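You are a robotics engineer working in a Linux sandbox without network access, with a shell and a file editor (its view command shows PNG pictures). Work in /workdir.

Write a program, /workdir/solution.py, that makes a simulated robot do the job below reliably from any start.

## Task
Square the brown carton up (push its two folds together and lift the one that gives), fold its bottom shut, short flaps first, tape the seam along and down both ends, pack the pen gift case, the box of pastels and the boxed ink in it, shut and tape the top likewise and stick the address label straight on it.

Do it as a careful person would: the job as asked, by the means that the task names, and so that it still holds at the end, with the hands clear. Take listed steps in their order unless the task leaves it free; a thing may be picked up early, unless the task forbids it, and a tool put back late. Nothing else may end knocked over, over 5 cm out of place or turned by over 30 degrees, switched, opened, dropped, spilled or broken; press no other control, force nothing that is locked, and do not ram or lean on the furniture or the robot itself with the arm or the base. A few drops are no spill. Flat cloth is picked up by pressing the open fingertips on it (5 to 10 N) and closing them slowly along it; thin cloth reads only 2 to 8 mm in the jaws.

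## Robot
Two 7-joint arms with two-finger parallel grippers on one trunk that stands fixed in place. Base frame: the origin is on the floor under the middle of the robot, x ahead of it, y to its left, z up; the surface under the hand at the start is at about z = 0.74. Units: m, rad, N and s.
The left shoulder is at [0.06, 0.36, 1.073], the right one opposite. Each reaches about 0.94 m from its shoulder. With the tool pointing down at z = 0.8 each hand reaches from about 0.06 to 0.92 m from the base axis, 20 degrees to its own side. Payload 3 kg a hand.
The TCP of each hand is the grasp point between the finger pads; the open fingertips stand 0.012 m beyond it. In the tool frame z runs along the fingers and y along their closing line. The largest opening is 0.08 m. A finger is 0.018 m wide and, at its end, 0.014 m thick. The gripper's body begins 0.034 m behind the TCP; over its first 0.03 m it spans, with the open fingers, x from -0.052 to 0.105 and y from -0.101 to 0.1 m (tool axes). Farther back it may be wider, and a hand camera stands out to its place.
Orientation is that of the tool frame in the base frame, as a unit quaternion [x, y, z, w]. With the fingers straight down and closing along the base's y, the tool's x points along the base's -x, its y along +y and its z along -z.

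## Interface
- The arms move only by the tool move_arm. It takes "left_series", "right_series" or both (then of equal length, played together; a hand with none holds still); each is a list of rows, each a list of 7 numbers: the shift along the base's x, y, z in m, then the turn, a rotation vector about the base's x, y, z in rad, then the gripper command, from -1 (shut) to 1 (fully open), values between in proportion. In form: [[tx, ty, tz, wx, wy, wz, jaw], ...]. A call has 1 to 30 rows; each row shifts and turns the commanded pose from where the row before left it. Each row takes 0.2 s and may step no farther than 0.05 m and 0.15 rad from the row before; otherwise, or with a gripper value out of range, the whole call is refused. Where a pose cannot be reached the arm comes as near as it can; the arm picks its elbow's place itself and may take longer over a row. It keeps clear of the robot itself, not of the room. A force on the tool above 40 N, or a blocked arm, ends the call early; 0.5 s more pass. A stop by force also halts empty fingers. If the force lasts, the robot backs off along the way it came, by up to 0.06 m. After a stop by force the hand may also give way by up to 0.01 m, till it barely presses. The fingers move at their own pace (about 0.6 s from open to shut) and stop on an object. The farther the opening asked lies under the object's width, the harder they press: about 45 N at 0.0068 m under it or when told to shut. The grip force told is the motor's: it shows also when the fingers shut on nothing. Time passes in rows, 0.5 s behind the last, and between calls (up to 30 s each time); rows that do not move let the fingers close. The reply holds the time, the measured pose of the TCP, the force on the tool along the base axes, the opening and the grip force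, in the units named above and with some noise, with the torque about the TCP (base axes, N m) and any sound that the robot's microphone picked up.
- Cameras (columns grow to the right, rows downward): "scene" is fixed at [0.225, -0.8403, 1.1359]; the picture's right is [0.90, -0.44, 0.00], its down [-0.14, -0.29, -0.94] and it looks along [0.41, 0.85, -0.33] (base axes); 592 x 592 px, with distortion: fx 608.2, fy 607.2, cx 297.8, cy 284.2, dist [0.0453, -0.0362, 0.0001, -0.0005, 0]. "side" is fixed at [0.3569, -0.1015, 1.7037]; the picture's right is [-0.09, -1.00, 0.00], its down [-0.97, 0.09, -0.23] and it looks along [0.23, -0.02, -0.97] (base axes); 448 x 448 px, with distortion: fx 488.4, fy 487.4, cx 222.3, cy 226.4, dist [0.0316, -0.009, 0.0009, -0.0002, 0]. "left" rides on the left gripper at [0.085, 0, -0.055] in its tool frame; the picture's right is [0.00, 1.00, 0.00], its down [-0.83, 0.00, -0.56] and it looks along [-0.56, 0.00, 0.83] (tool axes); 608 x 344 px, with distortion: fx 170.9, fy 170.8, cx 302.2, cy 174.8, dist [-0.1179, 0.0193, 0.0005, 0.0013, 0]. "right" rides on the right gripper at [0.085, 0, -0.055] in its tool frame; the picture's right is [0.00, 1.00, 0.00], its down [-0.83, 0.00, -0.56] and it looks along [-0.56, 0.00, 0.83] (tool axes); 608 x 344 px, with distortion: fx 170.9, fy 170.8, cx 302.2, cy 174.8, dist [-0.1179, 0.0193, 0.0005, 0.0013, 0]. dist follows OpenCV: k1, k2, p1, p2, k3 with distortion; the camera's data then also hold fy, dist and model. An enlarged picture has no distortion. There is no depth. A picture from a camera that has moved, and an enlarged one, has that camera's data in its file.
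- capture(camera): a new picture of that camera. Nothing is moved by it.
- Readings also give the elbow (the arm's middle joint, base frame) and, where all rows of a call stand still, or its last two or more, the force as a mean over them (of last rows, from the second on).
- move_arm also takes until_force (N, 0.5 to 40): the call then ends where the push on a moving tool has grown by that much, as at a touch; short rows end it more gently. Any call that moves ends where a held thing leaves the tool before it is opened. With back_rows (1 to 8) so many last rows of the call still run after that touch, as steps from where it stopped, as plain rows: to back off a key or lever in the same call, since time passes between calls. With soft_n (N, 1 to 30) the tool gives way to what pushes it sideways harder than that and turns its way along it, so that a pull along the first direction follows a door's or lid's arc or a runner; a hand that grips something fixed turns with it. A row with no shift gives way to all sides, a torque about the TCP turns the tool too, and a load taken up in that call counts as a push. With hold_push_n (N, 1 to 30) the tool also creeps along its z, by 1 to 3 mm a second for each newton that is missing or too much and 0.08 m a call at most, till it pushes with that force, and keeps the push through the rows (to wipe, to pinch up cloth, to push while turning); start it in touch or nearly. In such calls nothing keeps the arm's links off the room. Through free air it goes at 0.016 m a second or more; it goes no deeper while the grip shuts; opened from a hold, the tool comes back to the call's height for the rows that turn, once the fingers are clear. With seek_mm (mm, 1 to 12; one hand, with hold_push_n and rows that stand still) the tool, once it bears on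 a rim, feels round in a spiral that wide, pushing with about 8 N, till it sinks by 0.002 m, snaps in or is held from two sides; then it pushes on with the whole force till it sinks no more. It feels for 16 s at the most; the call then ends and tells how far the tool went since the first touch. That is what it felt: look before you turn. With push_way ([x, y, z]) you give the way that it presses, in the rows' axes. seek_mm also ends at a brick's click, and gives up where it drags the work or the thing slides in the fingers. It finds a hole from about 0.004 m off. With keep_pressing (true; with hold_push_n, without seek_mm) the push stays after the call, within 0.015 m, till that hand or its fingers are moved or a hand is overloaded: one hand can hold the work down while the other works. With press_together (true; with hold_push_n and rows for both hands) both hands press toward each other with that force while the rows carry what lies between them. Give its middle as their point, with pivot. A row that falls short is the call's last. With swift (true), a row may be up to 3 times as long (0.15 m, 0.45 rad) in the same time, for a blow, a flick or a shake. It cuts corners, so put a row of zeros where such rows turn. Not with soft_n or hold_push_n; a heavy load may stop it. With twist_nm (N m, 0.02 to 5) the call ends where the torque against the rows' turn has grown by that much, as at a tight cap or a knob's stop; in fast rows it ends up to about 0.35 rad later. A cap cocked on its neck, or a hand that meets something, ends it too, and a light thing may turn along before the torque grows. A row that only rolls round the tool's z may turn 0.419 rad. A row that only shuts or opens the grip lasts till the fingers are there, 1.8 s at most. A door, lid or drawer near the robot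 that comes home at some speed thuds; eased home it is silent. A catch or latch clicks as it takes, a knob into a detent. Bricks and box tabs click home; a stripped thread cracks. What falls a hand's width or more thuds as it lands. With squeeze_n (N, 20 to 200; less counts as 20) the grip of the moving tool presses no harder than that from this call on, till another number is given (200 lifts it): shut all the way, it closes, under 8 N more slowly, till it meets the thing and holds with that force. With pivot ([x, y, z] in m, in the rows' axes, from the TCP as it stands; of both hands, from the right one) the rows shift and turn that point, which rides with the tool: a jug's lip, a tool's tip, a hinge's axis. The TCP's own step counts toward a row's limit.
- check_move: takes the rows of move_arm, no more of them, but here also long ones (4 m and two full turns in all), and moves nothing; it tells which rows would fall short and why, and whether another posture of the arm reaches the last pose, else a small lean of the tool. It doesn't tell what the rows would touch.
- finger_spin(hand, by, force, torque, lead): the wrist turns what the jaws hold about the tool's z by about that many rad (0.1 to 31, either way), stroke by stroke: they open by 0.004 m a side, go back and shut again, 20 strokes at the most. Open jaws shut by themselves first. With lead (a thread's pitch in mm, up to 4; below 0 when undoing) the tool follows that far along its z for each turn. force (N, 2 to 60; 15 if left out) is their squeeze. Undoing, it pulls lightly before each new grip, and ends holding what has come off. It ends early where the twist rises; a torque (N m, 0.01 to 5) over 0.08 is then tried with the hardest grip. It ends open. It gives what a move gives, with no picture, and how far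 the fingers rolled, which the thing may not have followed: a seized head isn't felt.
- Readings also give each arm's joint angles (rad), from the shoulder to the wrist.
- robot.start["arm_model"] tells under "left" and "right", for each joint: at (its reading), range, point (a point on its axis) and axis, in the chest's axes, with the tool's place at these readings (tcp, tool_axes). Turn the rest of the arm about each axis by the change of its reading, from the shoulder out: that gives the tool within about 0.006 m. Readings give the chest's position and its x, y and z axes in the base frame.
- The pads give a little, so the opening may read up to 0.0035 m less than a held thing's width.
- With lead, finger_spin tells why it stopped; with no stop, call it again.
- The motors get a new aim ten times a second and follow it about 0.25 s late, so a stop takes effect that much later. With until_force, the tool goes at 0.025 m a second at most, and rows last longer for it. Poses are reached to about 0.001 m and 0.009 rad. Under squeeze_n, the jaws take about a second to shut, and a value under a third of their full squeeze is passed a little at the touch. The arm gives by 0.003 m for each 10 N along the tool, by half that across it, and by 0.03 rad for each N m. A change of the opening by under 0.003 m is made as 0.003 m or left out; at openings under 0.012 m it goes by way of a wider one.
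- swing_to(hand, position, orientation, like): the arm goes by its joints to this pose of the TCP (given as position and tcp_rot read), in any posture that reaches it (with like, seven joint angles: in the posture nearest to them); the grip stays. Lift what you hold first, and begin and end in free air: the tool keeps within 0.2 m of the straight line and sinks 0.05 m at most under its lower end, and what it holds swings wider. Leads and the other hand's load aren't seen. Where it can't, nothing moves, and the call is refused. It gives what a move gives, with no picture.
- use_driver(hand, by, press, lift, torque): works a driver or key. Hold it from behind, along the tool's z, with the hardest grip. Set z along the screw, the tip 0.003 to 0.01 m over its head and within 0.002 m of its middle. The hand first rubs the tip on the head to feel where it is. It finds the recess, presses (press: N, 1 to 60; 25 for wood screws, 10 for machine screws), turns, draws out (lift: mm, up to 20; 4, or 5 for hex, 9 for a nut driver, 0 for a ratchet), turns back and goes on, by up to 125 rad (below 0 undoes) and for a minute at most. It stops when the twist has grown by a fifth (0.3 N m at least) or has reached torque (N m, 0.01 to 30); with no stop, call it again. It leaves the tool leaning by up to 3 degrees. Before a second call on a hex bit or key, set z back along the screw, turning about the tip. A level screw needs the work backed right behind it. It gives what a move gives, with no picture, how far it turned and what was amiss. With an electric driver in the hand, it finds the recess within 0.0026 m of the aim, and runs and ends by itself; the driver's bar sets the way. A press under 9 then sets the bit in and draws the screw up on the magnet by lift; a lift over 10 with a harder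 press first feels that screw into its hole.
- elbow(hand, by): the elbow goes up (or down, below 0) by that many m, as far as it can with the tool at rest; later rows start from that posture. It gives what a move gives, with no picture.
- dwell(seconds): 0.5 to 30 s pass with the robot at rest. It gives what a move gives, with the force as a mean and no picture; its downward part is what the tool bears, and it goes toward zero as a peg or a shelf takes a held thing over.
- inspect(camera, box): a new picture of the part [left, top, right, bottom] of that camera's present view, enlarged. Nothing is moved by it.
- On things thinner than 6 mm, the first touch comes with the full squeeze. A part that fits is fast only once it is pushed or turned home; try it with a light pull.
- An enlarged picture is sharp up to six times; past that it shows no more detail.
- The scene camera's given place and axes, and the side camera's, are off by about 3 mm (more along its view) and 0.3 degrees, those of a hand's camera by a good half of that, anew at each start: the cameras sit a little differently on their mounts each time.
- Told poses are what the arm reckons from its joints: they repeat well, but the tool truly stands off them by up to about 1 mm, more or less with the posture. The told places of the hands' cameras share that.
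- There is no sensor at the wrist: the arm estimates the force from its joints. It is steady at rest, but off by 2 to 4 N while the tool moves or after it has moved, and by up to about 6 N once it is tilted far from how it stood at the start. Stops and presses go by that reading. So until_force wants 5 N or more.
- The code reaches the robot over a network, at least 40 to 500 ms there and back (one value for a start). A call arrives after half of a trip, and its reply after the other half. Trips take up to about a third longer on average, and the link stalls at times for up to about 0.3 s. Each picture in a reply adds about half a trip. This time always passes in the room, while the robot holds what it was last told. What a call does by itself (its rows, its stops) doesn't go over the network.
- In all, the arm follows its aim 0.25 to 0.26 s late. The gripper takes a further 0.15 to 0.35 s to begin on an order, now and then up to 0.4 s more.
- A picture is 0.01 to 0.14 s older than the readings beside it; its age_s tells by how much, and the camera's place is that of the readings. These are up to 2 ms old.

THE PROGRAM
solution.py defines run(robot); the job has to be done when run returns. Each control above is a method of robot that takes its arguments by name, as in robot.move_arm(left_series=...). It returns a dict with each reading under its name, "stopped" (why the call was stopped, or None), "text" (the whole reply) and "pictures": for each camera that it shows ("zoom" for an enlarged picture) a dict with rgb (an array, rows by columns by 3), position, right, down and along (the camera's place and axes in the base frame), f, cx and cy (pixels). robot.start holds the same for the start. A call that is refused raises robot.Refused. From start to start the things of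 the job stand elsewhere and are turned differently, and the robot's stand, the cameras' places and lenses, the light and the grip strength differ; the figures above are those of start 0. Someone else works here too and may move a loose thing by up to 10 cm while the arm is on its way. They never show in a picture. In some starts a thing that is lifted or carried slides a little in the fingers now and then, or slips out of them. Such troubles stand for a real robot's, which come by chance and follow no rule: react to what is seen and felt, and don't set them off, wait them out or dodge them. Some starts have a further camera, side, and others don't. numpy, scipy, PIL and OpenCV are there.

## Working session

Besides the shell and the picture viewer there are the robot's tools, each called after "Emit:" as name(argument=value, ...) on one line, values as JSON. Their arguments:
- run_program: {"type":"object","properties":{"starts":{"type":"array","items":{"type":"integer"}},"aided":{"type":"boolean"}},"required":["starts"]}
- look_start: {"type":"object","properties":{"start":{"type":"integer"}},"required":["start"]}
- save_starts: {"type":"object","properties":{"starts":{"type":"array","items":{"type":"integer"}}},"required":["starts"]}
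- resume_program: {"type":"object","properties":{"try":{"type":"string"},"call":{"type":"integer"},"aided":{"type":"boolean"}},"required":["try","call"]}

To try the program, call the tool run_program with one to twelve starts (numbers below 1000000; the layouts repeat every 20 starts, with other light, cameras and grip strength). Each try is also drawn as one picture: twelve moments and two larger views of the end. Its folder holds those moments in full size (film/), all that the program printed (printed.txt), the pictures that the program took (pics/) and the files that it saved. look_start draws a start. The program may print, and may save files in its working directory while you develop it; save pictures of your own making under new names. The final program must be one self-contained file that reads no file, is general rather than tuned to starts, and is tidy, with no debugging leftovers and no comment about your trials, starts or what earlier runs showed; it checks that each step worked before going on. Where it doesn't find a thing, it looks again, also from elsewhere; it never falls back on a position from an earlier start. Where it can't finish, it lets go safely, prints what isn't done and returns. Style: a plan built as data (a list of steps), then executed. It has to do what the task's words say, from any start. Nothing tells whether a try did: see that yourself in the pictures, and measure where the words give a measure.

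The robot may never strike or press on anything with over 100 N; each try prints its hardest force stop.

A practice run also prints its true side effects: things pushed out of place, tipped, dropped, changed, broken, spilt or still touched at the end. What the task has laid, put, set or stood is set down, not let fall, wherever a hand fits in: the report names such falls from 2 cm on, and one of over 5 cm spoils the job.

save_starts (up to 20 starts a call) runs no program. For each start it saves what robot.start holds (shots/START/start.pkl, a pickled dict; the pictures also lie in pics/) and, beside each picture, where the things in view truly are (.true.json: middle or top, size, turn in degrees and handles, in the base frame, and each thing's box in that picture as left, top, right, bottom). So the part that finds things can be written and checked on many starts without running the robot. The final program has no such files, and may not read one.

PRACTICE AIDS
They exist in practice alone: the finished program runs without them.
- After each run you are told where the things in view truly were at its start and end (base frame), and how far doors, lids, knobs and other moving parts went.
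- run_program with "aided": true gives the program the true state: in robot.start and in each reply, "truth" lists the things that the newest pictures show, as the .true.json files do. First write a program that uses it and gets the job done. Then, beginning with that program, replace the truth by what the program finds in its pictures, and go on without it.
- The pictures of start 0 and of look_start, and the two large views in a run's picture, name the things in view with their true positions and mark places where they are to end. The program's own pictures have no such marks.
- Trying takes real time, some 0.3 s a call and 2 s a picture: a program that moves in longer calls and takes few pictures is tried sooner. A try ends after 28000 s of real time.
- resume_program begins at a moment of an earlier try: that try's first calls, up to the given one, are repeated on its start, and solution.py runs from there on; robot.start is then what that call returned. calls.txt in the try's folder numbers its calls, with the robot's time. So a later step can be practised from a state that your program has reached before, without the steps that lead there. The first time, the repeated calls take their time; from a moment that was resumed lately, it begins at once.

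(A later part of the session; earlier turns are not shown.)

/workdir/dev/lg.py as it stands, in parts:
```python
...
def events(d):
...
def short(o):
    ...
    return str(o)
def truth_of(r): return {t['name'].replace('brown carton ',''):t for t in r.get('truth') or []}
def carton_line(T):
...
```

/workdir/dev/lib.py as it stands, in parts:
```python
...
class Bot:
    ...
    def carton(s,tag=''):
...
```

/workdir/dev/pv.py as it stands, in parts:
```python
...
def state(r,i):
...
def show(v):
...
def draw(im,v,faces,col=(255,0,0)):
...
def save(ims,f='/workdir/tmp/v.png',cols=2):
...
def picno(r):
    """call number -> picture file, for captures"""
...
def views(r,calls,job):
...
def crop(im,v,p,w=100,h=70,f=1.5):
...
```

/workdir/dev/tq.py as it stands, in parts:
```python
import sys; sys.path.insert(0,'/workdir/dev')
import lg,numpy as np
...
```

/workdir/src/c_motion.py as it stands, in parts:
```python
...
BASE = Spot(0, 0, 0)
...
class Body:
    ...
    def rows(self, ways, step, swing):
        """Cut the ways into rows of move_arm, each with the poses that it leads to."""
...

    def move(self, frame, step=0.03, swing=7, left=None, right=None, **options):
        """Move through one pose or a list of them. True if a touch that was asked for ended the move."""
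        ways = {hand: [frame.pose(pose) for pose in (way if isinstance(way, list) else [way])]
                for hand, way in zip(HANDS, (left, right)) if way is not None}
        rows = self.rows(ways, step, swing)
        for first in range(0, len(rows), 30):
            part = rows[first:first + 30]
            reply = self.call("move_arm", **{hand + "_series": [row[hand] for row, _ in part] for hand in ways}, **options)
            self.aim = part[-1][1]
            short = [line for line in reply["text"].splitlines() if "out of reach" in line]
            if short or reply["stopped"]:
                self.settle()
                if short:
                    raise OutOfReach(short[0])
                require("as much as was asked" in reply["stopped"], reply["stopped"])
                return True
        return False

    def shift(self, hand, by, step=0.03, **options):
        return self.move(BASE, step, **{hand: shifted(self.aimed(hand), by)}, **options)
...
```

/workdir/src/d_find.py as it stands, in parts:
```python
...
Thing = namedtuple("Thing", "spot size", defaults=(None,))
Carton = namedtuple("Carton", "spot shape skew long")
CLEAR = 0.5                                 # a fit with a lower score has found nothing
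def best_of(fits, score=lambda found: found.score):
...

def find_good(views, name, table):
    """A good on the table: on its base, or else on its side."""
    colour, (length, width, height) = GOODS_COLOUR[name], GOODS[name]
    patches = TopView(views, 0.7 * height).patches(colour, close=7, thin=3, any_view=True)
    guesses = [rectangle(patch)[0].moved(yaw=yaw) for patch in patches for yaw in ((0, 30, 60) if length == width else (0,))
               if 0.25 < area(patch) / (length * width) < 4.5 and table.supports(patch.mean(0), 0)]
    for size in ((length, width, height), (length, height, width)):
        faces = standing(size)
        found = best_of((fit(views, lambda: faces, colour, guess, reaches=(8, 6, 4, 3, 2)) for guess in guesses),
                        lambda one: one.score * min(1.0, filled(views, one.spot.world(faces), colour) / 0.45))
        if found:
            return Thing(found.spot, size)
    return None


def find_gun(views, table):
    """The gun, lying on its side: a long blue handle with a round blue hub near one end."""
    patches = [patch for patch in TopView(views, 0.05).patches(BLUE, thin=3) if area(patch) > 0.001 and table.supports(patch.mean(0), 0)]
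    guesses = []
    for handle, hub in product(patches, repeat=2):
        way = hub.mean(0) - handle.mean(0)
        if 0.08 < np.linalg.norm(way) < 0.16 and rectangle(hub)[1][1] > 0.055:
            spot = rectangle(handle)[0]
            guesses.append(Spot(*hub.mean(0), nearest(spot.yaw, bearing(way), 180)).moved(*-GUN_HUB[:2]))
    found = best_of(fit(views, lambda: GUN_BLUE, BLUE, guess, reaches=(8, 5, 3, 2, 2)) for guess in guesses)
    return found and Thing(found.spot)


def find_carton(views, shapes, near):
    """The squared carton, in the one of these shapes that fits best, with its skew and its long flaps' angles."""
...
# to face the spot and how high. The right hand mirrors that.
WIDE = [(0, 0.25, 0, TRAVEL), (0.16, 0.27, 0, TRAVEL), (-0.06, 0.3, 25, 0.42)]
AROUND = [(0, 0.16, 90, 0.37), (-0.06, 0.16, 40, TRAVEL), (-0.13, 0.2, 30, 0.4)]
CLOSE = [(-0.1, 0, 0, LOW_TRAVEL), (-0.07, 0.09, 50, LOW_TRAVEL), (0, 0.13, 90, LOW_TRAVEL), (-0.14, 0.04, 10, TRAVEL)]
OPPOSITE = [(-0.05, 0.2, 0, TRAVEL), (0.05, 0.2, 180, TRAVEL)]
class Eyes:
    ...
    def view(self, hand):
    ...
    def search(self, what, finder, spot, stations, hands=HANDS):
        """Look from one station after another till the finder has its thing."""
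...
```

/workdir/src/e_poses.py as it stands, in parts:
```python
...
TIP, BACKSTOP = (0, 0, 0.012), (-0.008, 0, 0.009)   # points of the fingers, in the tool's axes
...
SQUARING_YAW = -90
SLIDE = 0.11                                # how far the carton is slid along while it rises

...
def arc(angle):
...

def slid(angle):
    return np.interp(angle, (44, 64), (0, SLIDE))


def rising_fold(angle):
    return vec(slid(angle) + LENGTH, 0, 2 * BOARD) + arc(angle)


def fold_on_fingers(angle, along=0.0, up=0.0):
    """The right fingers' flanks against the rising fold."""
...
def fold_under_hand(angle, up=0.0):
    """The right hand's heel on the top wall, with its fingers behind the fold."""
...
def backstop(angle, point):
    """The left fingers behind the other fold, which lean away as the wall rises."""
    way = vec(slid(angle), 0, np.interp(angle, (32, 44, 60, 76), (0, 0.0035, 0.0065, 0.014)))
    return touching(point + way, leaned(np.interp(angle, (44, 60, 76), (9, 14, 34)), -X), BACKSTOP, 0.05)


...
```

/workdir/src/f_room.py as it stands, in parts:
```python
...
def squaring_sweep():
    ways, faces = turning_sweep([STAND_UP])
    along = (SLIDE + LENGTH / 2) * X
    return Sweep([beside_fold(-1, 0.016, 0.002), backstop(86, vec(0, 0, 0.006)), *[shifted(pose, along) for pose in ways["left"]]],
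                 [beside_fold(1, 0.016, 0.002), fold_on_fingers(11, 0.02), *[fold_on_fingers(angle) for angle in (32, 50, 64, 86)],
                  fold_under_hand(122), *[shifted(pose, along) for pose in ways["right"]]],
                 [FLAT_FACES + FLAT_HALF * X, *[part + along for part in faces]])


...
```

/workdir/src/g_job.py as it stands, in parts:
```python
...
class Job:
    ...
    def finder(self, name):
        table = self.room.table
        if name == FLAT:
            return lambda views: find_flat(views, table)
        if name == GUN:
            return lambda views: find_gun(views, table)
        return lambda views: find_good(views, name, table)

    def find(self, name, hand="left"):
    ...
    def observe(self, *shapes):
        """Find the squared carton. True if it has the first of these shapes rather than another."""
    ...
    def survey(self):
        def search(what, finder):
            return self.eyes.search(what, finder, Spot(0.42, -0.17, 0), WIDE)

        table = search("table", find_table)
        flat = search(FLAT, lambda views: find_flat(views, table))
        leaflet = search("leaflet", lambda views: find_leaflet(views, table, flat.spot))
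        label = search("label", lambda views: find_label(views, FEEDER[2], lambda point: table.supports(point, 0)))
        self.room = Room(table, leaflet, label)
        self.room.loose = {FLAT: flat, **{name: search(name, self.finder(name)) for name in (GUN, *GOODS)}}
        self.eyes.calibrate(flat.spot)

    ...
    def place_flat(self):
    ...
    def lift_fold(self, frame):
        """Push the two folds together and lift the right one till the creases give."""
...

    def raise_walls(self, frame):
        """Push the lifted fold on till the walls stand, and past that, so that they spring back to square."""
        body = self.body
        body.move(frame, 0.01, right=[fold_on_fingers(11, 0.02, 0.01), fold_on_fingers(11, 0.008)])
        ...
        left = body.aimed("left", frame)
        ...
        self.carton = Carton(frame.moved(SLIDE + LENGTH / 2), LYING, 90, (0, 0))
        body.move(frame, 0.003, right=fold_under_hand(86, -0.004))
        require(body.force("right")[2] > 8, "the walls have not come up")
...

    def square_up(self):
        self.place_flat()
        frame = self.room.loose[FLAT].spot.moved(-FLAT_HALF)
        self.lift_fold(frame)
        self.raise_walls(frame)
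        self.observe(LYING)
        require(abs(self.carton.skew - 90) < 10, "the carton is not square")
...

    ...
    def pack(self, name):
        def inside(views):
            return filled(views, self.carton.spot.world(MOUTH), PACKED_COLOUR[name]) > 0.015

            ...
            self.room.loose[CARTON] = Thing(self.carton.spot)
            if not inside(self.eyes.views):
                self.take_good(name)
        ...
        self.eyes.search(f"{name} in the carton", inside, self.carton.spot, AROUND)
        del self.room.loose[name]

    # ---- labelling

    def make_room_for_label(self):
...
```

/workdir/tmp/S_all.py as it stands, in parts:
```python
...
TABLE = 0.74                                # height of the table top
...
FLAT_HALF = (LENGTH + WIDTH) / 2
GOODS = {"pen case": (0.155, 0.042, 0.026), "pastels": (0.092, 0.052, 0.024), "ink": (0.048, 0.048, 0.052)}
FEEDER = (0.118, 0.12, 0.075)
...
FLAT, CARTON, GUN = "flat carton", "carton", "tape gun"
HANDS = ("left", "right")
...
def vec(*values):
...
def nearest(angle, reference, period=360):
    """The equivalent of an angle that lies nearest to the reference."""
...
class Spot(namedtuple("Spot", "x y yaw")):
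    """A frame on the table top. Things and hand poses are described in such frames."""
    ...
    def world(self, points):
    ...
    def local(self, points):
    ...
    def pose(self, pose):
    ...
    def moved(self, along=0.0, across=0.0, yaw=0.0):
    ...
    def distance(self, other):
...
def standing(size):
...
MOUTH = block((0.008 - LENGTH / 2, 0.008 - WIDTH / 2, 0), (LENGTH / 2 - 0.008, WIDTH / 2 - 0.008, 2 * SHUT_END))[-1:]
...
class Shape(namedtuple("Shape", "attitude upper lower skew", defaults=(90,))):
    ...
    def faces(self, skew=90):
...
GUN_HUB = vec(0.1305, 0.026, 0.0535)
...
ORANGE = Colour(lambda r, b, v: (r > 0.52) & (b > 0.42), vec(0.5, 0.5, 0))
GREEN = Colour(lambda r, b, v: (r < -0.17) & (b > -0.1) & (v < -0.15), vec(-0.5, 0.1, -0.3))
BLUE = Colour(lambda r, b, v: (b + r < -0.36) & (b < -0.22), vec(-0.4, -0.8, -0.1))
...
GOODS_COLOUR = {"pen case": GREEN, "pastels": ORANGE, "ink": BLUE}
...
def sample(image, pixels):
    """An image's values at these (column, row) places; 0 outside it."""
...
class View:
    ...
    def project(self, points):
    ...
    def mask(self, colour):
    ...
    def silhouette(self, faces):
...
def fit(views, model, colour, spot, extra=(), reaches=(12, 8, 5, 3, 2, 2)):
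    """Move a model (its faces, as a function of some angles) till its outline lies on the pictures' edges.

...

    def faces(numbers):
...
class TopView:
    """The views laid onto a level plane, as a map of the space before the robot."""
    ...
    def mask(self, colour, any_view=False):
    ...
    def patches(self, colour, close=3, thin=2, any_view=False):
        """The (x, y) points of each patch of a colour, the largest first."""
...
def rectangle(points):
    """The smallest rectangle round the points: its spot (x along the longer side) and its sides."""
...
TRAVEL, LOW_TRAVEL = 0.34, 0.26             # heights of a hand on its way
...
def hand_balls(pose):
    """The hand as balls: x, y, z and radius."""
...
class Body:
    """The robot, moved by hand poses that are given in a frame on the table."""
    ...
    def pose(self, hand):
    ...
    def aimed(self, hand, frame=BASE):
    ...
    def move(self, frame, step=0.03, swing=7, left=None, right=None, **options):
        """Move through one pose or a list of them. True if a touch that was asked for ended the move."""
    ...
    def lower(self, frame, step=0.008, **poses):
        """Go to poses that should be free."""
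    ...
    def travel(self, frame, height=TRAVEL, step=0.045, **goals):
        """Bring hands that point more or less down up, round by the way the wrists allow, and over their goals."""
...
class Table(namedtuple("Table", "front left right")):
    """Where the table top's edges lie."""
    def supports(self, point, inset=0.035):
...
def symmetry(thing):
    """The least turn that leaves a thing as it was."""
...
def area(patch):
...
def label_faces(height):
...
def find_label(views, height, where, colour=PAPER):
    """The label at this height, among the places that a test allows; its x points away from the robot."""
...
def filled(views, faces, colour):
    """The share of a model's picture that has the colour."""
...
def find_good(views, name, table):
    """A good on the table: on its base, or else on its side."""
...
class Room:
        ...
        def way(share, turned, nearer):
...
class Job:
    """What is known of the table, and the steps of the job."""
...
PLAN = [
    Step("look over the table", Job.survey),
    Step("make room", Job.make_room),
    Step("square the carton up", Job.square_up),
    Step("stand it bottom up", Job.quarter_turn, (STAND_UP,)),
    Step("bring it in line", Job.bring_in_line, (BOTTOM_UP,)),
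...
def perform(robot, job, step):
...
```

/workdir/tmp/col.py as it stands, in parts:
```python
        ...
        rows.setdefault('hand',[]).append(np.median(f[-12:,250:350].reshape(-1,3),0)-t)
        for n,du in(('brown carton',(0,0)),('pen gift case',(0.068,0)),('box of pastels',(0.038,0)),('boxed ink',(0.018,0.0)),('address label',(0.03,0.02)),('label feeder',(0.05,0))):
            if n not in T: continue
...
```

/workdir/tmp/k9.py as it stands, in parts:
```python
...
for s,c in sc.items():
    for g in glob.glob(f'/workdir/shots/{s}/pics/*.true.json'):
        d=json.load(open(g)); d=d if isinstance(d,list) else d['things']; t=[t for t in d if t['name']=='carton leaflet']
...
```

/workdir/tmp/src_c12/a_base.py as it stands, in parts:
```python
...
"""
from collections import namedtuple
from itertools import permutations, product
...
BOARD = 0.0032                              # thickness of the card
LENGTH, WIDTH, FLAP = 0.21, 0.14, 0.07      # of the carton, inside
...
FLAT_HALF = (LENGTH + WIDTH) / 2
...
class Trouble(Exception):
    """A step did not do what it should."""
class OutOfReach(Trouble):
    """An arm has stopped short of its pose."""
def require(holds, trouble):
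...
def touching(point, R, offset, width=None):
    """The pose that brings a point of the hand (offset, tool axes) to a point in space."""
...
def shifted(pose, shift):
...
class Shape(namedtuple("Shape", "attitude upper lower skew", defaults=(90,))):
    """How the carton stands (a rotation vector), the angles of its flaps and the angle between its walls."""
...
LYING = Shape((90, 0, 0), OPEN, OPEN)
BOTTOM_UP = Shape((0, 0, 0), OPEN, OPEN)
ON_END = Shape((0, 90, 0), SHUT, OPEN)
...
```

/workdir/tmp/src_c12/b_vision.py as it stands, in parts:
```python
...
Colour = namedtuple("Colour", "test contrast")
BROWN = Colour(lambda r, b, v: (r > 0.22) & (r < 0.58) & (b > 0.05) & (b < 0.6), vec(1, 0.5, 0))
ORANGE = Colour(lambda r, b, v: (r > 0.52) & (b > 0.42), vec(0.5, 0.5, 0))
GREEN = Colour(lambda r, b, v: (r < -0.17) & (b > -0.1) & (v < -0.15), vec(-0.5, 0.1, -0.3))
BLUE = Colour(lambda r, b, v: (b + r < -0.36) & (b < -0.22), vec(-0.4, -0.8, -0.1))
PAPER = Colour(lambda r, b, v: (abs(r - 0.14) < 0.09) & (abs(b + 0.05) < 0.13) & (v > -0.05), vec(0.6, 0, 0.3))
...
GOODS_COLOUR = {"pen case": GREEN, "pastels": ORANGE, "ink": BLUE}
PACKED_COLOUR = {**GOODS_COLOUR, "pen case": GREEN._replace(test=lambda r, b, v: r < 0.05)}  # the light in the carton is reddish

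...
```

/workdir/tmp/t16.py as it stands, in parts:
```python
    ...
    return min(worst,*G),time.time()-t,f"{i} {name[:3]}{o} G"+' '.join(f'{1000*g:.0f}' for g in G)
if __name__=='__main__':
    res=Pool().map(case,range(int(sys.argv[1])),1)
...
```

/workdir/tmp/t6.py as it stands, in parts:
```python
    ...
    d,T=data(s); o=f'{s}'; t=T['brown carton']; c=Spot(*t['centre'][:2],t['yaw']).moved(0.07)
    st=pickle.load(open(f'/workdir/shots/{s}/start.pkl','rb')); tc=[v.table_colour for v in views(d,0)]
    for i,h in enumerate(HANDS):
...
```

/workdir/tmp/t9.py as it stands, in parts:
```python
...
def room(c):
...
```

```bash
cd /workdir && cat > dev/ft.py <<'E'
"""finder test on saved starts: single hand views"""
import sys; sys.path.insert(0,"/workdir/dev"); from pv import *
from multiprocessing import Pool
cv2.setNumThreads(1)
NAMES={'pen gift case':'pen case','box of pastels':'pastels','boxed ink':'ink'}
def load(s):
    st=pickle.load(open(f'/workdir/shots/{s}/start.pkl','rb')); T={}
    for f in glob.glob(f'/workdir/shots/{s}/pics/*.true.json'):
        for x in json.load(open(f))['things']: T[x['name']]=x
    class Rb: start=st
    b=Body(Rb); hid=np.vstack([hand_balls(b.pose(h)) for h in HANDS]); vs={}
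    for h in HANDS:
        class V(View):
            def find_table_colour(self,colours,known):
                pixels = self.project(np.array(list(product(np.arange(0.35, 0.8, 0.005), np.arange(-0.55, 0.16, 0.005), [TABLE]))))
                seen = sample(colours.astype("f4"), pixels)[sample(self.valid, pixels) > 0]
                green = seen[:, :2] @ (-0.6, 0.4) - (seen[:, 2] < np.percentile(seen[:, 2], 25))
                return np.median(seen[green > np.percentile(green, 80)], axis=0)
        vs[h]=V(st['pictures'][h],None,hid)
    return vs,T
def inview(v,faces):
    u=v.project(faces.reshape(-1,3)); m=cv2.dilate(v.silhouette(faces),np.ones((9,9)))
    return (u>4).all() and (u<(695,455)).all() and v.valid[m>0].all()
TB=Table(0.25,0.4,-0.75)
def one(s):
    vs,T=load(s); out=[]
    for h,v in vs.items():
        for tn,n in NAMES.items():
            if tn not in T: continue
            t=Spot(*T[tn]['centre'][:2],T[tn]['yaw']); vis=inview(v,t.world(standing(GOODS[n]))); f=find_good([v],n,TB)
            sl=np.degrees(np.arctan2(np.hypot(*(v.position[:2]-t[:2])),v.position[2]-TABLE))
            e=None if not f else (f.spot.distance(t)*1000,abs(nearest(f.spot.yaw-t.yaw,0,symmetry(f))),f.size==GOODS[n])
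            if vis or f: out.append((s,h,n,vis,sl,e,crop(show(v),v,t.world([0,0,.02]),45,35,1.6)))
        if 'address label' in T:
            x=T['address label']; t=Spot(*x['centre'][:2],x['yaw']+90); vis=inview(v,t.world(label_faces(FEEDER[2]))); f=find_label([v],FEEDER[2],lambda p:TB.supports(p,0))
            sl=np.degrees(np.arctan2(np.hypot(*(v.position[:2]-t[:2])),v.position[2]-TABLE-.075))
            if vis or f: out.append((s,h,'label',vis,sl,f and (f.distance(t)*1000,abs(nearest(f.yaw-t.yaw,0,180)),True),crop(show(v),v,t.world([0,0,.075]),45,35,1.6)))
    return out
if __name__=='__main__':
    R=sum(Pool(8).map(one,sorted(int(d.split('/')[-1]) for d in glob.glob('/workdir/shots/*'))),[]); ims=[]
    for n in [*NAMES.values(),'label']:
        r=[x for x in R if x[2]==n]; near=[x for x in r if x[3] and x[4]<48]
        bad=[x for x in r if x[5] and (x[5][0]>12 or x[5][1]>10 or not x[5][2])]; miss=[x for x in near if not x[5]]
        E=np.array([x[5][:2] for x in near if x[5]])
        print(n,len(near),'miss',[f'{x[0]}{x[1][0]}' for x in miss],'bad',[f'{x[0]}{x[1][0]}:{x[5][0]:.0f}/{x[5][1]:.0f}{"" if x[5][2] else "side"}{"" if x[3] else "p"}@{x[4]:.0f}' for x in bad],'err',np.percentile(E,[50,95],axis=0).round(1).tolist())
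        for x in miss+[x for x in bad if x[3] and x[4]<48]: ims.append(cv2.putText(x[6].copy(),f'{x[0]}{x[1][0]}',(2,12),0,.45,(255,255,0)))
    if ims: save(ims,cols=8)
E
nproc; time python dev/ft.py
```

```text
2
pen case 52 miss ['2l', '15l', '16l', '122l', '135l', '140l'] bad ['2r:40/0p@52', '4r:15/1sidep@50', '12l:28/1p@14', '18r:40/0p@53', '114r:16/2sidep@52', '122r:43/0p@55', '126l:40/1sidep@21', '141r:4/1sidep@54'] err [[2.8, 0.3], [6.6, 0.8]]
pastels 82 miss ['1l', '6l', '141l', '146l'] bad ['130r:43/0sidep@54'] err [[2.7, 0.4], [5.8, 1.6]]
ink 129 miss ['5l', '109l', '118l', '121l', '129l', '142l', '158l'] bad ['16l:2/14@34', '101l:3/15@40', '101r:4/10@46', '113r:9/16p@51', '119r:2/12@47', '120r:1/12@44', '121r:4/12@42'] err [[3.0, 3.0], [6.5, 9.5]]
label 75 miss [] bad ['152l:16/0@27'] err [[3.2, 0.3], [6.3, 1.1]]
real	0m18.151s
user	0m32.789s
sys	0m1.233s
```

View /workdir/tmp/v.png

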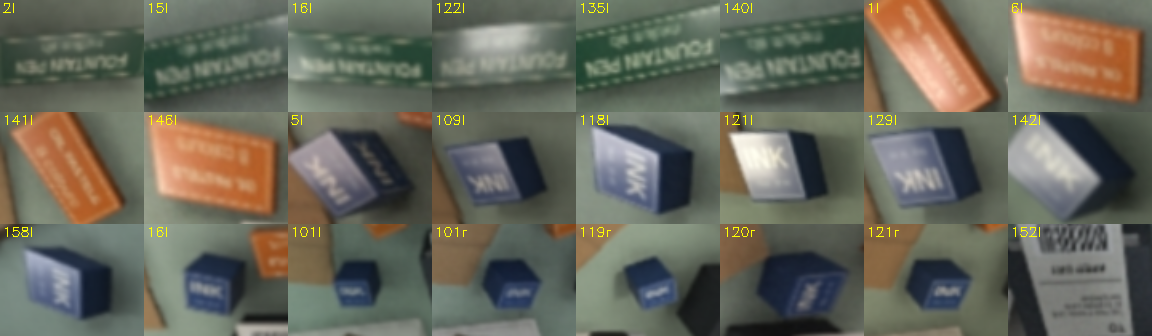

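```bash
cd /workdir && cat > tmp/t20.py <<'E'
import sys; sys.path.insert(0,"dev"); from ft import *
ims=[]
for name,tn,ss in (('pen case','pen gift case',(2,15,135,16)),('pastels','box of pastels',(1,6,146)),('ink','boxed ink',(109,118,129,158,5))):
  for s in ss:
    vs,T=load(s); v=vs['left']; t=Spot(*T[tn]['centre'][:2],T[tn]['yaw'])
    colour, (length, width, height) = GOODS_COLOUR[name], GOODS[name]; F=standing(GOODS[name])
    o=f'{s} {name}:'
    for p in TopView([v], 0.7 * height).patches(colour, close=7, thin=3, any_view=True):
        if Spot(*p.mean(0),0).distance(t)<0.1:
            g=rectangle(p); f=fit([v],lambda:F,colour,g[0],reaches=(8,6,4,3,2))
            o+=f" [a{area(p)/length/width:.2f} d{g[0].distance(t)*1000:.0f}->{f.spot.distance(t)*1000:.0f} s{f.score:.2f} f{filled([v],f.spot.world(F),colour):.2f}]"
    f=fit([v],lambda:F,colour,t,reaches=(4,3,2)); print(o,f'true s{f.score:.2f} f{filled([v],f.spot.world(F),colour):.2f}')
    im=show(v); im[v.mask(colour)>0]=(255,0,255); draw(im,v,f.spot.world(F),(255,255,0)); ims.append(crop(im,v,t.world([0,0,.02]),95,50,1))
save(ims,cols=6)
E
python tmp/t20.py
```

```text
2 pen case: [a0.17 d54->55 s0.24 f0.13] [a0.09 d65->62 s0.18 f0.07] true s0.56 f0.20
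15 pen case: [a0.50 d28->32 s0.27 f0.29] true s0.46 f0.28
135 pen case: [a0.50 d33->28 s0.50 f0.30] true s0.66 f0.29
16 pen case: [a0.53 d30->30 s0.36 f0.28] true s0.48 f0.28
1 pastels: [a0.21 d38->35 s0.17 f0.16] true s0.94 f0.22
6 pastels: [a0.35 d24->27 s0.47 f0.26] true s0.88 f0.23
146 pastels: [a0.36 d22->31 s0.48 f0.25] true s0.90 f0.24
109 ink: [a0.52 d27->26 s0.32 f0.33] [a0.19 d23->12 s0.68 f0.31] true s0.86 f0.40
118 ink: [a0.69 d20->20 s0.25 f0.37] true s0.71 f0.37
129 ink: [a0.56 d21->32 s0.34 f0.32] true s0.79 f0.29
158 ink: [a0.71 d26->39 s0.23 f0.36] true s0.75 f0.36
5 ink: [a0.54 d26->25 s0.30 f0.23] true s0.81 f0.23
```

View /workdir/tmp/v.png

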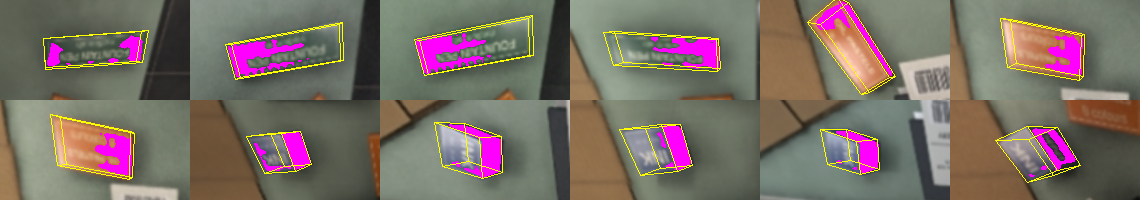

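```bash
cd /workdir && cp -r src tmp/src_ctx13 && python - <<'E'
import sys; sys.path.insert(0,'dev'); from edit import sub
s=open('src/d_find.py').read()
a=s.index('def find_good('); b=s.index('def find_gun(')
s=s[:a]+'''def spots_over(patch, size):
    """Where a box may stand that shows this patch. A sheen may have taken the colour from any side of it."""
    spots = []
    for yaw in (0, 30, 60) if size[0] == size[1] else (0, 90):
        frame = rectangle(patch)[0].moved(yaw=yaw)
        points = frame.local(np.c_[patch, patch[:, 0]])[:, :2]
        low, high = points.min(0) + vec(*size[:2]) / 2, points.max(0) - vec(*size[:2]) / 2
        choices = [[(a + b) / 2] if abs(a - b) < 0.012 else [a, b] for a, b in zip(low, high)]
        spots += [frame.moved(*place) for place in product(*choices)]
    return spots


def find_good(views, name, table):
    """A good on the table, in the view that shows it best: on its base, or else on its side."""
    colour, (length, width, height) = GOODS_COLOUR[name], GOODS[name]
    patches = [(view, patch) for view in views for patch in TopView([view], 0.7 * height).patches(colour, close=7, thin=3)
               if 0.12 < area(patch) / (length * width) < 4.5 and table.supports(patch.mean(0), 0)]

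    def fitted(view, faces, guess):
        found = fit([view], lambda: faces, colour, guess, reaches=(8, 6, 4, 3, 2))
        seen = found.spot.world(faces)
        return found._replace(score=found.score * sample(view.valid, view.project(seen)).mean() * min(1.0, filled([view], seen, colour) / 0.25))

    for size in ((length, width, height), (length, height, width)):
        found = best_of(fitted(view, standing(size), guess) for view, patch in patches for guess in spots_over(patch, size))
        if found:
            return Thing(found.spot, size)
    return None


'''+s[b:]
open('src/d_find.py','w').write(s)
E
time python dev/ft.py
```

```text
pen case 52 miss ['2l', '15l', '16l', '100l', '122l'] bad ['0l:5/1sidep@15', '2r:42/0p@52', '14l:3/0sidep@22', '115l:10/1side@4', '125l:9/0sidep@21'] err [[2.8, 0.3], [6.1, 1.0]]
pastels 82 miss [] bad ['105l:15/0sidep@23', '105r:9/0sidep@48', '130l:4/0sidep@13', '141l:2/13side@19', '152r:681/28p@53'] err [[2.7, 0.4], [5.8, 1.9]]
ink 129 miss ['5l'] bad ['3r:621/1@45', '5r:5/5sidep@44', '6r:594/4@45', '8r:6/14@43', '101l:3/11@40', '101r:4/10@46', '109r:582/26@48', '110r:572/6p@51', '113r:532/36p@51', '120r:2/13@44', '137r:550/31@46', '141r:2/13@48', '143r:620/17@47', '156l:2/14@31', '157r:548/37@38'] err [[3.2, 3.3], [8.6, 12.0]]
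label 75 miss [] bad ['152l:16/0@27'] err [[3.2, 0.3], [6.3, 1.1]]
real	0m41.556s
user	1m18.557s
sys	0m0.957s
```

```bash
cd /workdir && cat > tmp/t21.py <<'E'
import sys; sys.path.insert(0,"dev"); from ft import *
name,tn='pen case','pen gift case'; F=standing(GOODS[name]); C=[]
for s in sorted(int(d.split('/')[-1]) for d in glob.glob('/workdir/shots/*')):
    vs,T=load(s); v=vs['left']
    if tn not in T: continue
    t=Spot(*T[tn]['centre'][:2],T[tn]['yaw'])
    if inview(v,t.world(F)): C.append((v,t))
print(len(C))
ins=[v.colours[cv2.erode(v.silhouette(t.world(F)),np.ones((5,5)))>0] for v,t in C]
ring=[v.colours[(cv2.dilate(v.silhouette(t.world(F)),np.ones((21,21)))>0)&(cv2.dilate(v.silhouette(t.world(F)),np.ones((13,13)))==0)] for v,t in C]
for th in(-.17,-.13,-.1,-.08,-.06):
  for vt in (-.15,0.1):
    f=lambda c:((c[:,0]<th)&(c[:,1]>-.1)&(c[:,2]<vt)).mean()
    print(th,vt,np.percentile([f(c) for c in ins],[0,5,15,50]).round(2),np.percentile([f(c) for c in ring],[50,90,100]).round(2))
for c in [(-.5,.1,-.3),(-1,.2,-.6),(-1,.2,-.3),(-1.5,.3,-.2),(-1.5,0,-.4),(-1,-.3,-.3),(-2,0,0),(-2,0,-.3)]:
    col=GREEN._replace(contrast=vec(*c)); R=[]
    for v,t in C:
        f=fit([v],lambda:F,col,t,reaches=(8,6,4,3,2)); g=fit([v],lambda:F,col,t.moved(0,.05),reaches=(3,2)); R.append((f.score,g.score,f.spot.distance(t)*1000))
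    R=np.array(R); print(c,np.percentile(R[:,0],[0,5,15,50]).round(2),np.percentile(R[:,1],[50,100]).round(2),np.percentile(R[:,2],[50,95,100]).round(1))
E
python tmp/t21.py
```

```text
30
-0.17 -0.15 [0.03 0.28 0.35 0.57] [0. 0. 0.]
-0.17 0.1 [0.03 0.28 0.35 0.57] [0. 0. 0.]
-0.13 -0.15 [0.09 0.37 0.44 0.68] [0. 0. 0.]
-0.13 0.1 [0.09 0.37 0.44 0.68] [0. 0. 0.]
-0.1 -0.15 [0.16 0.44 0.53 0.75] [0. 0. 0.]
-0.1 0.1 [0.16 0.45 0.53 0.76] [0. 0. 0.]
-0.08 -0.15 [0.21 0.5  0.59 0.8 ] [0. 0. 0.]
-0.08 0.1 [0.21 0.51 0.6  0.81] [0. 0. 0.]
-0.06 -0.15 [0.23 0.56 0.66 0.83] [0. 0. 0.]
-0.06 0.1 [0.26 0.6  0.68 0.85] [0. 0. 0.]
(-0.5, 0.1, -0.3) [0.36 0.44 0.6  0.76] [0.05 0.34] [2.  4.2 4.6]
(-1, 0.2, -0.6) [0.62 0.68 0.75 0.9 ] [0.12 0.35] [2.  4.1 4.2]
(-1, 0.2, -0.3) [0.52 0.64 0.72 0.86] [0.1  0.37] [2.1 4.  4.5]
(-1.5, 0.3, -0.2) [0.58 0.67 0.75 0.89] [0.11 0.4 ] [2.1 4.  4.9]
(-1.5, 0, -0.4) [0.61 0.67 0.76 0.9 ] [0.12 0.37] [2.1 4.  4.6]
(-1, -0.3, -0.3) [0.46 0.55 0.61 0.81] [0.11 0.4 ] [2.1 3.9 4.6]
(-2, 0, 0) [0.54 0.64 0.7  0.87] [0.13 0.43] [2.3 3.7 5.3]
(-2, 0, -0.3) [0.66 0.71 0.78 0.91] [0.12 0.44] [2.1 4.  4.7]
```

```bash
cd /workdir && cat > tmp/t21.py <<'E'
import sys; sys.path.insert(0,"dev"); from ft import *
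D={k:[] for k in('pastels','ink','carton','feeder','table')}
for s in sorted(int(d.split('/')[-1]) for d in glob.glob('/workdir/shots/*')):
    vs,T=load(s); v=vs['left']; sm=cv2.GaussianBlur(v.colours,(0,0),.8)
    def add(k,faces):
        m=(cv2.erode(v.silhouette(faces),np.ones((5,5)))>0)&(v.valid>0)
        if m.sum()>300: D[k].append(sm[m])
    for tn,n in NAMES.items():
        if tn in T and n in D: add(n,Spot(*T[tn]['centre'][:2],T[tn]['yaw']).world(standing(GOODS[n])))
    if 'label feeder' in T: x=T['label feeder']; add('feeder',Spot(*x['centre'][:2],x['yaw']).world(standing(FEEDER)))
    x=T['brown carton']; add('carton',Spot(*x['centre'][:2],x['yaw']).world(standing((.2,.22,.006))))
def rep(f,t):
    print(t,{k:np.percentile([f(*c.T).mean() for c in D[k]],q).round(2).tolist() for k,q in ((t.split()[0],[0,5,15,50]),('carton',[50,95,100]),('feeder',[50,95,100]))})
rep(ORANGE.test,'pastels now')
for a,b_ in((.52,.3),(.55,.2),(.6,0),(.56,0),(.52,.1)): rep(lambda r,b,v:(r>a)&(b>b_),f'pastels r>{a} b>{b_}')
for a in (.33,.36,.39,.42): rep(lambda r,b,v:(r-.4*b>a)&(b>0),f'pastels r-.4b>{a}')
rep(BLUE.test,'ink now')
for a,b_ in((-.3,-.22),(-.25,-.25),(-.2,-.28),(-.1,-.3),(0,-.34)): rep(lambda r,b,v:(r+b<a)&(b<b_),f'ink r+b<{a} b<{b_}')
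E
python tmp/t21.py
```

```text
Traceback (most recent call last):
  File "/workdir/tmp/t21.py", line 11, in <module>
    x=T['brown carton']; add('carton',Spot(*x['centre'][:2],x['yaw']).world(standing((.2,.22,.006))))
      ~^^^^^^^^^^^^^^^^
KeyError: 'brown carton'
```

```bash
cd /workdir && sed -i "s/    x=T\['brown carton'\]; add/    if 'brown carton' in T: x=T['brown carton']; add/" tmp/t21.py && python tmp/t21.py
```

```text
pastels now {'pastels': [0.1, 0.28, 0.46, 0.77], 'carton': [0.0, 0.0, 0.0], 'feeder': [0.0, 0.0, 0.0]}
pastels r>0.52 b>0.3 {'pastels': [0.2, 0.48, 0.66, 0.86], 'carton': [0.0, 0.0, 0.0], 'feeder': [0.0, 0.0, 0.0]}
pastels r>0.55 b>0.2 {'pastels': [0.26, 0.39, 0.64, 0.78], 'carton': [0.0, 0.0, 0.0], 'feeder': [0.0, 0.0, 0.0]}
pastels r>0.6 b>0 {'pastels': [0.12, 0.25, 0.46, 0.6], 'carton': [0.0, 0.0, 0.0], 'feeder': [0.0, 0.0, 0.0]}
pastels r>0.56 b>0 {'pastels': [0.22, 0.35, 0.61, 0.75], 'carton': [0.0, 0.0, 0.0], 'feeder': [0.0, 0.0, 0.0]}
pastels r>0.52 b>0.1 {'pastels': [0.35, 0.52, 0.72, 0.86], 'carton': [0.0, 0.0, 0.0], 'feeder': [0.0, 0.0, 0.0]}
pastels r-.4b>0.33 {'pastels': [0.54, 0.81, 0.92, 0.97], 'carton': [0.0, 0.0, 0.01], 'feeder': [0.0, 0.0, 0.0]}
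pastels r-.4b>0.36 {'pastels': [0.14, 0.66, 0.75, 0.89], 'carton': [0.0, 0.0, 0.0], 'feeder': [0.0, 0.0, 0.0]}
pastels r-.4b>0.39 {'pastels': [0.02, 0.11, 0.33, 0.65], 'carton': [0.0, 0.0, 0.0], 'feeder': [0.0, 0.0, 0.0]}
pastels r-.4b>0.42 {'pastels': [0.0, 0.0, 0.02, 0.2], 'carton': [0.0, 0.0, 0.0], 'feeder': [0.0, 0.0, 0.0]}
ink now {'ink': [0.26, 0.38, 0.55, 0.76], 'carton': [0.0, 0.0, 0.0], 'feeder': [0.0, 0.0, 0.0]}
ink r+b<-0.3 b<-0.22 {'ink': [0.29, 0.48, 0.65, 0.81], 'carton': [0.0, 0.0, 0.0], 'feeder': [0.0, 0.0, 0.0]}
ink r+b<-0.25 b<-0.25 {'ink': [0.31, 0.55, 0.68, 0.83], 'carton': [0.0, 0.0, 0.0], 'feeder': [0.0, 0.0, 0.0]}
ink r+b<-0.2 b<-0.28 {'ink': [0.31, 0.54, 0.66, 0.81], 'carton': [0.0, 0.0, 0.0], 'feeder': [0.0, 0.0, 0.0]}
ink r+b<-0.1 b<-0.3 {'ink': [0.28, 0.49, 0.62, 0.77], 'carton': [0.0, 0.0, 0.0], 'feeder': [0.0, 0.0, 0.0]}
ink r+b<0 b<-0.34 {'ink': [0.23, 0.34, 0.55, 0.71], 'carton': [0.0, 0.0, 0.0], 'feeder': [0.0, 0.0, 0.0]}
```

```bash
cd /workdir && python - <<'E'
import sys; sys.path.insert(0,'dev'); from edit import sub
sub('src/b_vision.py',
('ORANGE = Colour(lambda r, b, v: (r > 0.52) & (b > 0.42), vec(0.5, 0.5, 0))','ORANGE = Colour(lambda r, b, v: (r - 0.4 * b > 0.34) & (b > 0), vec(0.5, 0.5, 0))'),
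('GREEN = Colour(lambda r, b, v: (r < -0.17) & (b > -0.1) & (v < -0.15), vec(-0.5, 0.1, -0.3))','GREEN = Colour(lambda r, b, v: (r < -0.1) & (b > -0.1) & (v < -0.1), vec(-1.2, 0.1, -0.5))'),
('(b + r < -0.36) & (b < -0.22)','(b + r < -0.29) & (b < -0.24)'),
('''PACKED_COLOUR = {**GOODS_COLOUR, "pen case": GREEN._replace(test=lambda r, b, v: r < 0.05)}  # the light in the carton is reddish''',
'''PACKED_COLOUR = {"pen case": GREEN._replace(test=lambda r, b, v: r < 0.05),     # the light in the carton is reddish
                 "pastels": ORANGE._replace(test=lambda r, b, v: (r > 0.52) & (b > 0.2) & (v > -1.2)), "ink": BLUE}'''))
sub('src/d_find.py',
('''def find_good(views, name, table):
    """A good on the table, in the view that shows it best: on its base, or else on its side."""''',
'''def find_good(views, name, where):
    """A good among the places that a test allows, from the view that shows it best: on its base, or else on its side."""'''),
('< 4.5 and table.supports(patch.mean(0), 0)]','< 4.5 and where(patch.mean(0))]'),
('''    for size in ((length, width, height), (length, height, width)):
        found = best_of(fitted(view, standing(size), guess) for view, patch in patches for guess in spots_over(patch, size))
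        if found:''','''    for size, least in (((length, width, height), 0.55), ((length, height, width), 0.75)):
        found = best_of(fitted(view, standing(size), guess) for view, patch in patches for guess in spots_over(patch, size))
        if found and found.score > least:'''),
('WIDE = [(0, 0.25, 0, TRAVEL), (0.16, 0.27, 0, TRAVEL), (-0.06, 0.3, 25, 0.42)]','WIDE = [(0, 0.25, 0, TRAVEL), (0.16, 0.27, 0, TRAVEL), (-0.06, 0.3, 25, 0.42), (0.12, 0.27, 180, TRAVEL), (0, 0.19, -35, TRAVEL)]'),
('(0, 0.13, 90, LOW_TRAVEL), (-0.14, 0.04, 10, TRAVEL)]','(0, 0.13, 90, LOW_TRAVEL), (-0.14, 0.04, 10, TRAVEL),\n         (-0.1, -0.08, -35, LOW_TRAVEL), (0.08, 0.04, 160, TRAVEL)]'))
sub('src/g_job.py',
('''        return lambda views: find_good(views, name, table)
''','''        gun = self.room.loose[GUN].spot.moved(*GUN_HUB[:2])     # it has the colours of two goods
        return lambda views: find_good(views, name, lambda point: table.supports(point, 0) and Spot(*point, 0).distance(gun) > 0.2)
'''),
('''        self.room.loose = {FLAT: flat, **{name: search(name, self.finder(name)) for name in (GUN, *GOODS)}}
''','''        self.room.loose[FLAT] = flat
        for name in (GUN, *GOODS):
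            self.room.loose[name] = search(name, self.finder(name))
'''))
sub('dev/ft.py',('find_good([v],n,TB)','find_good([v],n,lambda p:TB.supports(p,0) and p[1]>-.3)'))
E
python dev/ft.py; cat > tmp/t19.py <<'E'
import sys; sys.path.insert(0,"dev"); from pv import *
import os
for d in sorted(glob.glob('runs/11[45]_*')+glob.glob('runs/121*')):
    r=d[5:]
    if not os.path.exists(d+'/state15.pkl'): continue
    ev=lg.events(d); m=picno(r); steps={x[0]:n for k,n,x in ev if k=='step'}; out=[]; first=[x[0] for k,n,x in ev if k=='step' and 'pen' in x[1]][0]
    for s in range(first,first+4):
        if s not in steps: break
        job=state(r,s); calls=[n for n in m if n<=steps[s]][-2:]; vs=views(r,calls,job)
        out.append('/'.join(f"{100*filled(vs,job.carton.spot.world(MOUTH),PACKED_COLOUR[n]):.1f}" for n in GOODS))
    print(r,out)
E
python tmp/t19.py
```

```text
pen case 52 miss ['122l'] bad [] err [[2.8, 0.3], [6.4, 0.9]]
pastels 82 miss [] bad [] err [[2.8, 0.4], [5.9, 1.9]]
ink 129 miss ['157r'] bad ['3r:5/85side@45', '6r:17/1@45', '9l:4/12@32', '16l:1/13@34', '101l:3/11@40', '101r:4/10@46', '109r:2/7side@48', '120r:2/13@44', '129r:1/11@40', '137r:23/1@46', '138r:4/13p@47', '141r:2/12@48', '143r:7/89side@47', '152r:1/11@46', '156l:2/12@31', '156r:6/90side@55', '159l:2/11@40'] err [[3.2, 3.4], [7.1, 11.0]]
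label 75 miss [] bad ['152l:16/0@27'] err [[3.2, 0.3], [6.3, 1.1]]
114_start22 ['0.0/0.0/0.0', '0.0/0.0/0.0', '12.0/0.0/0.0', '11.6/8.4/0.0']
114_start33 ['0.0/0.0/0.0', '0.0/0.0/0.0', '11.3/0.0/0.0', '10.4/8.3/0.0']
115_start24 ['0.0/0.0/0.0', '0.0/0.0/0.0', '13.1/0.0/0.0', '12.3/8.4/0.0']
121_start23 ['0.0/0.0/0.0', '0.0/0.0/0.0', '13.9/0.0/0.0', '12.5/9.0/0.0']
121_start41 ['0.0/0.0/0.0', '0.0/0.0/0.0', '10.9/0.0/0.0', '11.2/8.6/0.0']
121_start42 ['0.0/0.0/0.0', '0.0/0.0/0.0', '17.4/0.0/0.0', '17.7/0.0/0.0']
121_start46 ['0.0/0.0/0.0', '0.0/0.0/0.0', '11.6/0.0/0.0', '12.0/8.4/0.0']
```

```bash
cd /workdir && python - <<'E'
import sys; sys.path.insert(0,'dev'); from edit import sub
sub('src/d_find.py',
('''    for size, least in (((length, width, height), 0.55), ((length, height, width), 0.75)):
''','''    for size, least in (((length, width, height), CLEAR), ((length, *sorted((width, height))), 0.75)):
'''))
sub('src/a_base.py',('BOTTOM_UP = Shape(','RISING = [LYING._replace(skew=skew) for skew in (12, 35, 60, 85)]\nBOTTOM_UP = Shape('))
sub('src/e_poses.py',
('''def slid(angle):
    return np.interp(angle, (44, 64), (0, SLIDE))


def rising_fold(angle):
    return vec(slid(angle) + LENGTH, 0, 2 * BOARD) + arc(angle)''','''def rising_fold(angle):
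    return vec(LENGTH, 0, 2 * BOARD) + arc(angle)'''),
('''    way = vec(slid(angle), 0, np.interp(angle, (32, 44, 60, 76), (0, 0.0035, 0.0065, 0.014)))
    return touching(point + way,''','''    up = np.interp(angle, (32, 44, 60, 76), (0, 0.0035, 0.0065, 0.014))
    return touching(point + up * Z,'''),
('''SLIDE = 0.11 ''','''LIFTED = 11                                 # the angle at which the lifted fold stays
SLIDE = 0.11 '''))
s=open('src/g_job.py').read()
a=s.index('    def raise_walls('); b=s.index('        body.move(frame, 0.003, right=fold_under_hand(86, -0.004))')
s=s[:a]+'''    def flank_folds(self, frame, angle):
        """Bring the hands to the folds of a carton that has risen part of the way."""
        def beside(gap, up):
            return {"left": backstop(angle, vec(-gap, 0, 0.007 + up)), "right": fold_on_fingers(angle, 0.02, 0.01 + up)}

        self.body.travel(frame, **beside(0.02, 0.1))
        self.body.move(frame, 0.04, **beside(0.02, 0.04))
        self.body.lower(frame, **beside(0.02, 0))
        self.body.move(frame, 0.003, **beside(BOARD, 0))

    def raise_walls(self, frame, start):
        """Push the lifted fold on from that angle till the walls stand, and past that, so that they spring back to square."""
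        body = self.body
        body.move(frame, 0.01, right=[fold_on_fingers(start, 0.02, 0.01), fold_on_fingers(start, 0.008)])
        if start < 25:
            require(body.move(frame, 0.003, right=fold_on_fingers(start, -0.02), until_force=7), "the fold has not come up")
            frame = frame.moved((body.aimed("right", frame).p - fold_on_fingers(start).p)[0])
        left = body.aimed("left", frame)
        point, angles = left.p + left.R @ BACKSTOP, [angle for angle in (15, 20, 26, 32, 38, 44, 50, 56, 60, 64, 70, 76, 81, 86) if angle > start]
        slides = np.interp(angles, (44, 64), (0, np.clip(frame.local(self.squaring.world(SLIDE * X))[0], 0, SLIDE)))
        body.move(frame, 0.003, right=fold_on_fingers(start, -0.006))
        body.move(frame, 0.007, left=[backstop(angle, point + slide * X) for angle, slide in zip(angles, slides)],
                  right=[fold_on_fingers(angle, slide - 0.005) for angle, slide in zip(angles, slides)])
        frame = frame.moved(slides[-1])
        self.carton = self.carton._replace(spot=frame.moved(LENGTH / 2))
'''+s[b:]
open('src/g_job.py','w').write(s)
sub('src/g_job.py',
('''        self.place_flat()
        frame = self.room.loose[FLAT].spot.moved(-FLAT_HALF)
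        self.lift_fold(frame)
        self.raise_walls(frame)
''','''        if self.carton:
            self.observe(*RISING)
        if self.carton and self.carton.skew > LIFTED / 2:
            frame, start = self.carton.spot.moved(-(LENGTH + arc(self.carton.skew)[0]) / 2), np.clip(self.carton.skew, LIFTED, 85)
            self.flank_folds(frame, start)
        else:
            self.place_flat()
            self.carton = Carton(self.room.loose[FLAT].spot, LYING, 0, (0, 0))
            frame, start = self.carton.spot.moved(-FLAT_HALF), LIFTED
            self.lift_fold(frame)
        self.raise_walls(frame, start)
'''),
('PACKED_COLOUR[name]) > 0.015','PACKED_COLOUR[name]) > 0.02'),
('''            if not inside(self.eyes.views):''','''            if not (self.taken_from and inside(self.eyes.views)):'''),
('''        del self.room.loose[name]

    # ---- labelling''','''        del self.room.loose[name]
        self.taken_from = None

    # ---- labelling'''))
E
cat > tmp/t22.py <<'E'
import sys; sys.path.insert(0,"dev"); from pv import *
import time
r='121_start44'; job=state(r,2); m=picno(r); ims=[]
for calls,near in (([38,39],Spot(.468,-.273,270)),([60,61],Spot(.468,-.273,270)),([60,61],Spot(.468,-.313,270))):
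    vs=views(r,calls,job); t=time.time(); c=find_carton(vs,RISING,near); print(c and (lg.short(list(c.spot)),c.shape.skew,c.skew,c.long),time.time()-t)
    if c and near.y>-.3: ims+=[crop(draw(show(v),v,c.spot.world(c.shape.faces(c.skew))),v,c.spot.world([0,0,0]),120,90,1.2) for v in vs]
save(ims,cols=4)
E
python tmp/t22.py
```

```text
('(.466,-.273,269.2)', 12, np.float64(8.205505890872358), array([ 5.00959636, 12.76044709])) 0.15147829055786133
('(.470,-.312,269.7)', 12, np.float64(41.12653262053679), array([8.04642199, 4.91683834])) 3.035289764404297
('(.470,-.312,269.7)', 12, np.float64(41.08887827874476), array([8.14059485, 4.83976909])) 0.11084580421447754
```

View /workdir/tmp/v.png

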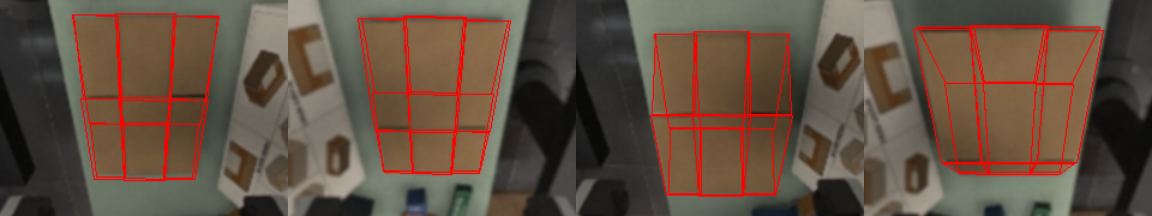

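```bash
cd /workdir && python - <<'E'
import sys; sys.path.insert(0,'dev'); from edit import sub
sub('src/a_base.py',('(12, 35, 60, 85)','(1, 15, 45, 80)'))
sub('src/f_room.py',
('backstop(86, vec(0, 0, 0.006))','backstop(86, vec(SLIDE, 0, 0.006))'),
('''fold_on_fingers(11, 0.02), *[fold_on_fingers(angle) for angle in (32, 50, 64, 86)],
                  fold_under_hand(122), ''','''*[fold_on_fingers(*case) for case in ((LIFTED, 0.02), (32, 0), (50, 0.3 * SLIDE), (64, SLIDE), (86, SLIDE))],
                  shifted(fold_under_hand(122), SLIDE * X), '''))
sub('src/c_motion.py',
('''    def move(self, frame, step=0.03, swing=7, left=None, right=None, **options):
        """Move through one pose or a list of them. True if a touch that was asked for ended the move."""''',
'''    def move(self, frame, step=0.03, swing=7, left=None, right=None, jolted=False, **options):
        """Move through one pose or a list of them. True if a touch that was asked for ended the move.

        A slow move goes on after one jolt, such as that of card which slips under a hand.
        """'''),
('''                    raise OutOfReach(short[0])
''','''                    raise OutOfReach(short[0])
                jolt = re.search(r"row (\\d+).*passed its limit", reply["stopped"])
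                if jolt and step <= 0.01 and not jolted and "until_force" not in options:
                    rest = {hand: [BASE.inside(poses[hand]) for _, poses in rows[first + int(jolt[1]) - 1:]] for hand in HANDS}
                    return self.move(BASE, step, swing, **rest, jolted=True, **options)
'''))
sub('src/a_base.py',('from collections import','import re\nfrom collections import'))
E
cat > tmp/e4.py <<'E'
def exp(job):
    rec=job.body.robot; n=[0]; rw=Job.raise_walls; mv=Body.move
    def raise_walls(self,frame,start):
        n[0]+=1; print('start',round(float(start),1),round(float(self.carton.skew),1))
        if n[0]==1: raise Trouble('injected')
        return rw(self,frame,start)
    def move(self,frame,*a,**k):
        if isinstance(k.get('left'),list) and a[:1]==(0.007,) and n[0]==2:
            mv(self,frame,*a,left=k['left'][:-1],right=k['right'][:-1]); raise Trouble('injected')
        if a[:2]==(0.008,3.4) and n[0]==3:
            mv(self,frame,*a,**k); raise Trouble('injected')
        return mv(self,frame,*a,**k)
    Job.raise_walls=raise_walls; Body.move=move
    print(perform(rec,job,PLAN[2]),job.carton.skew)
E
python tmp/t22.py; dev/go from=121_start44:2 exp=tmp/e4.py
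```

```text
('(.466,-.273,269.2)', 15, np.float64(8.168315537773001), array([ 4.87763158, 12.76479712])) 0.1538386344909668
('(.470,-.312,269.6)', 1, np.float64(40.98289017767421), array([8.17019574, 4.8698349 ])) 3.3440637588500977
('(.470,-.312,269.7)', 1, np.float64(41.0958902224557), array([8.16102217, 4.87764725])) 0.11016702651977539
resume 121_start44 call 24 (2, 'square the carton up')
```

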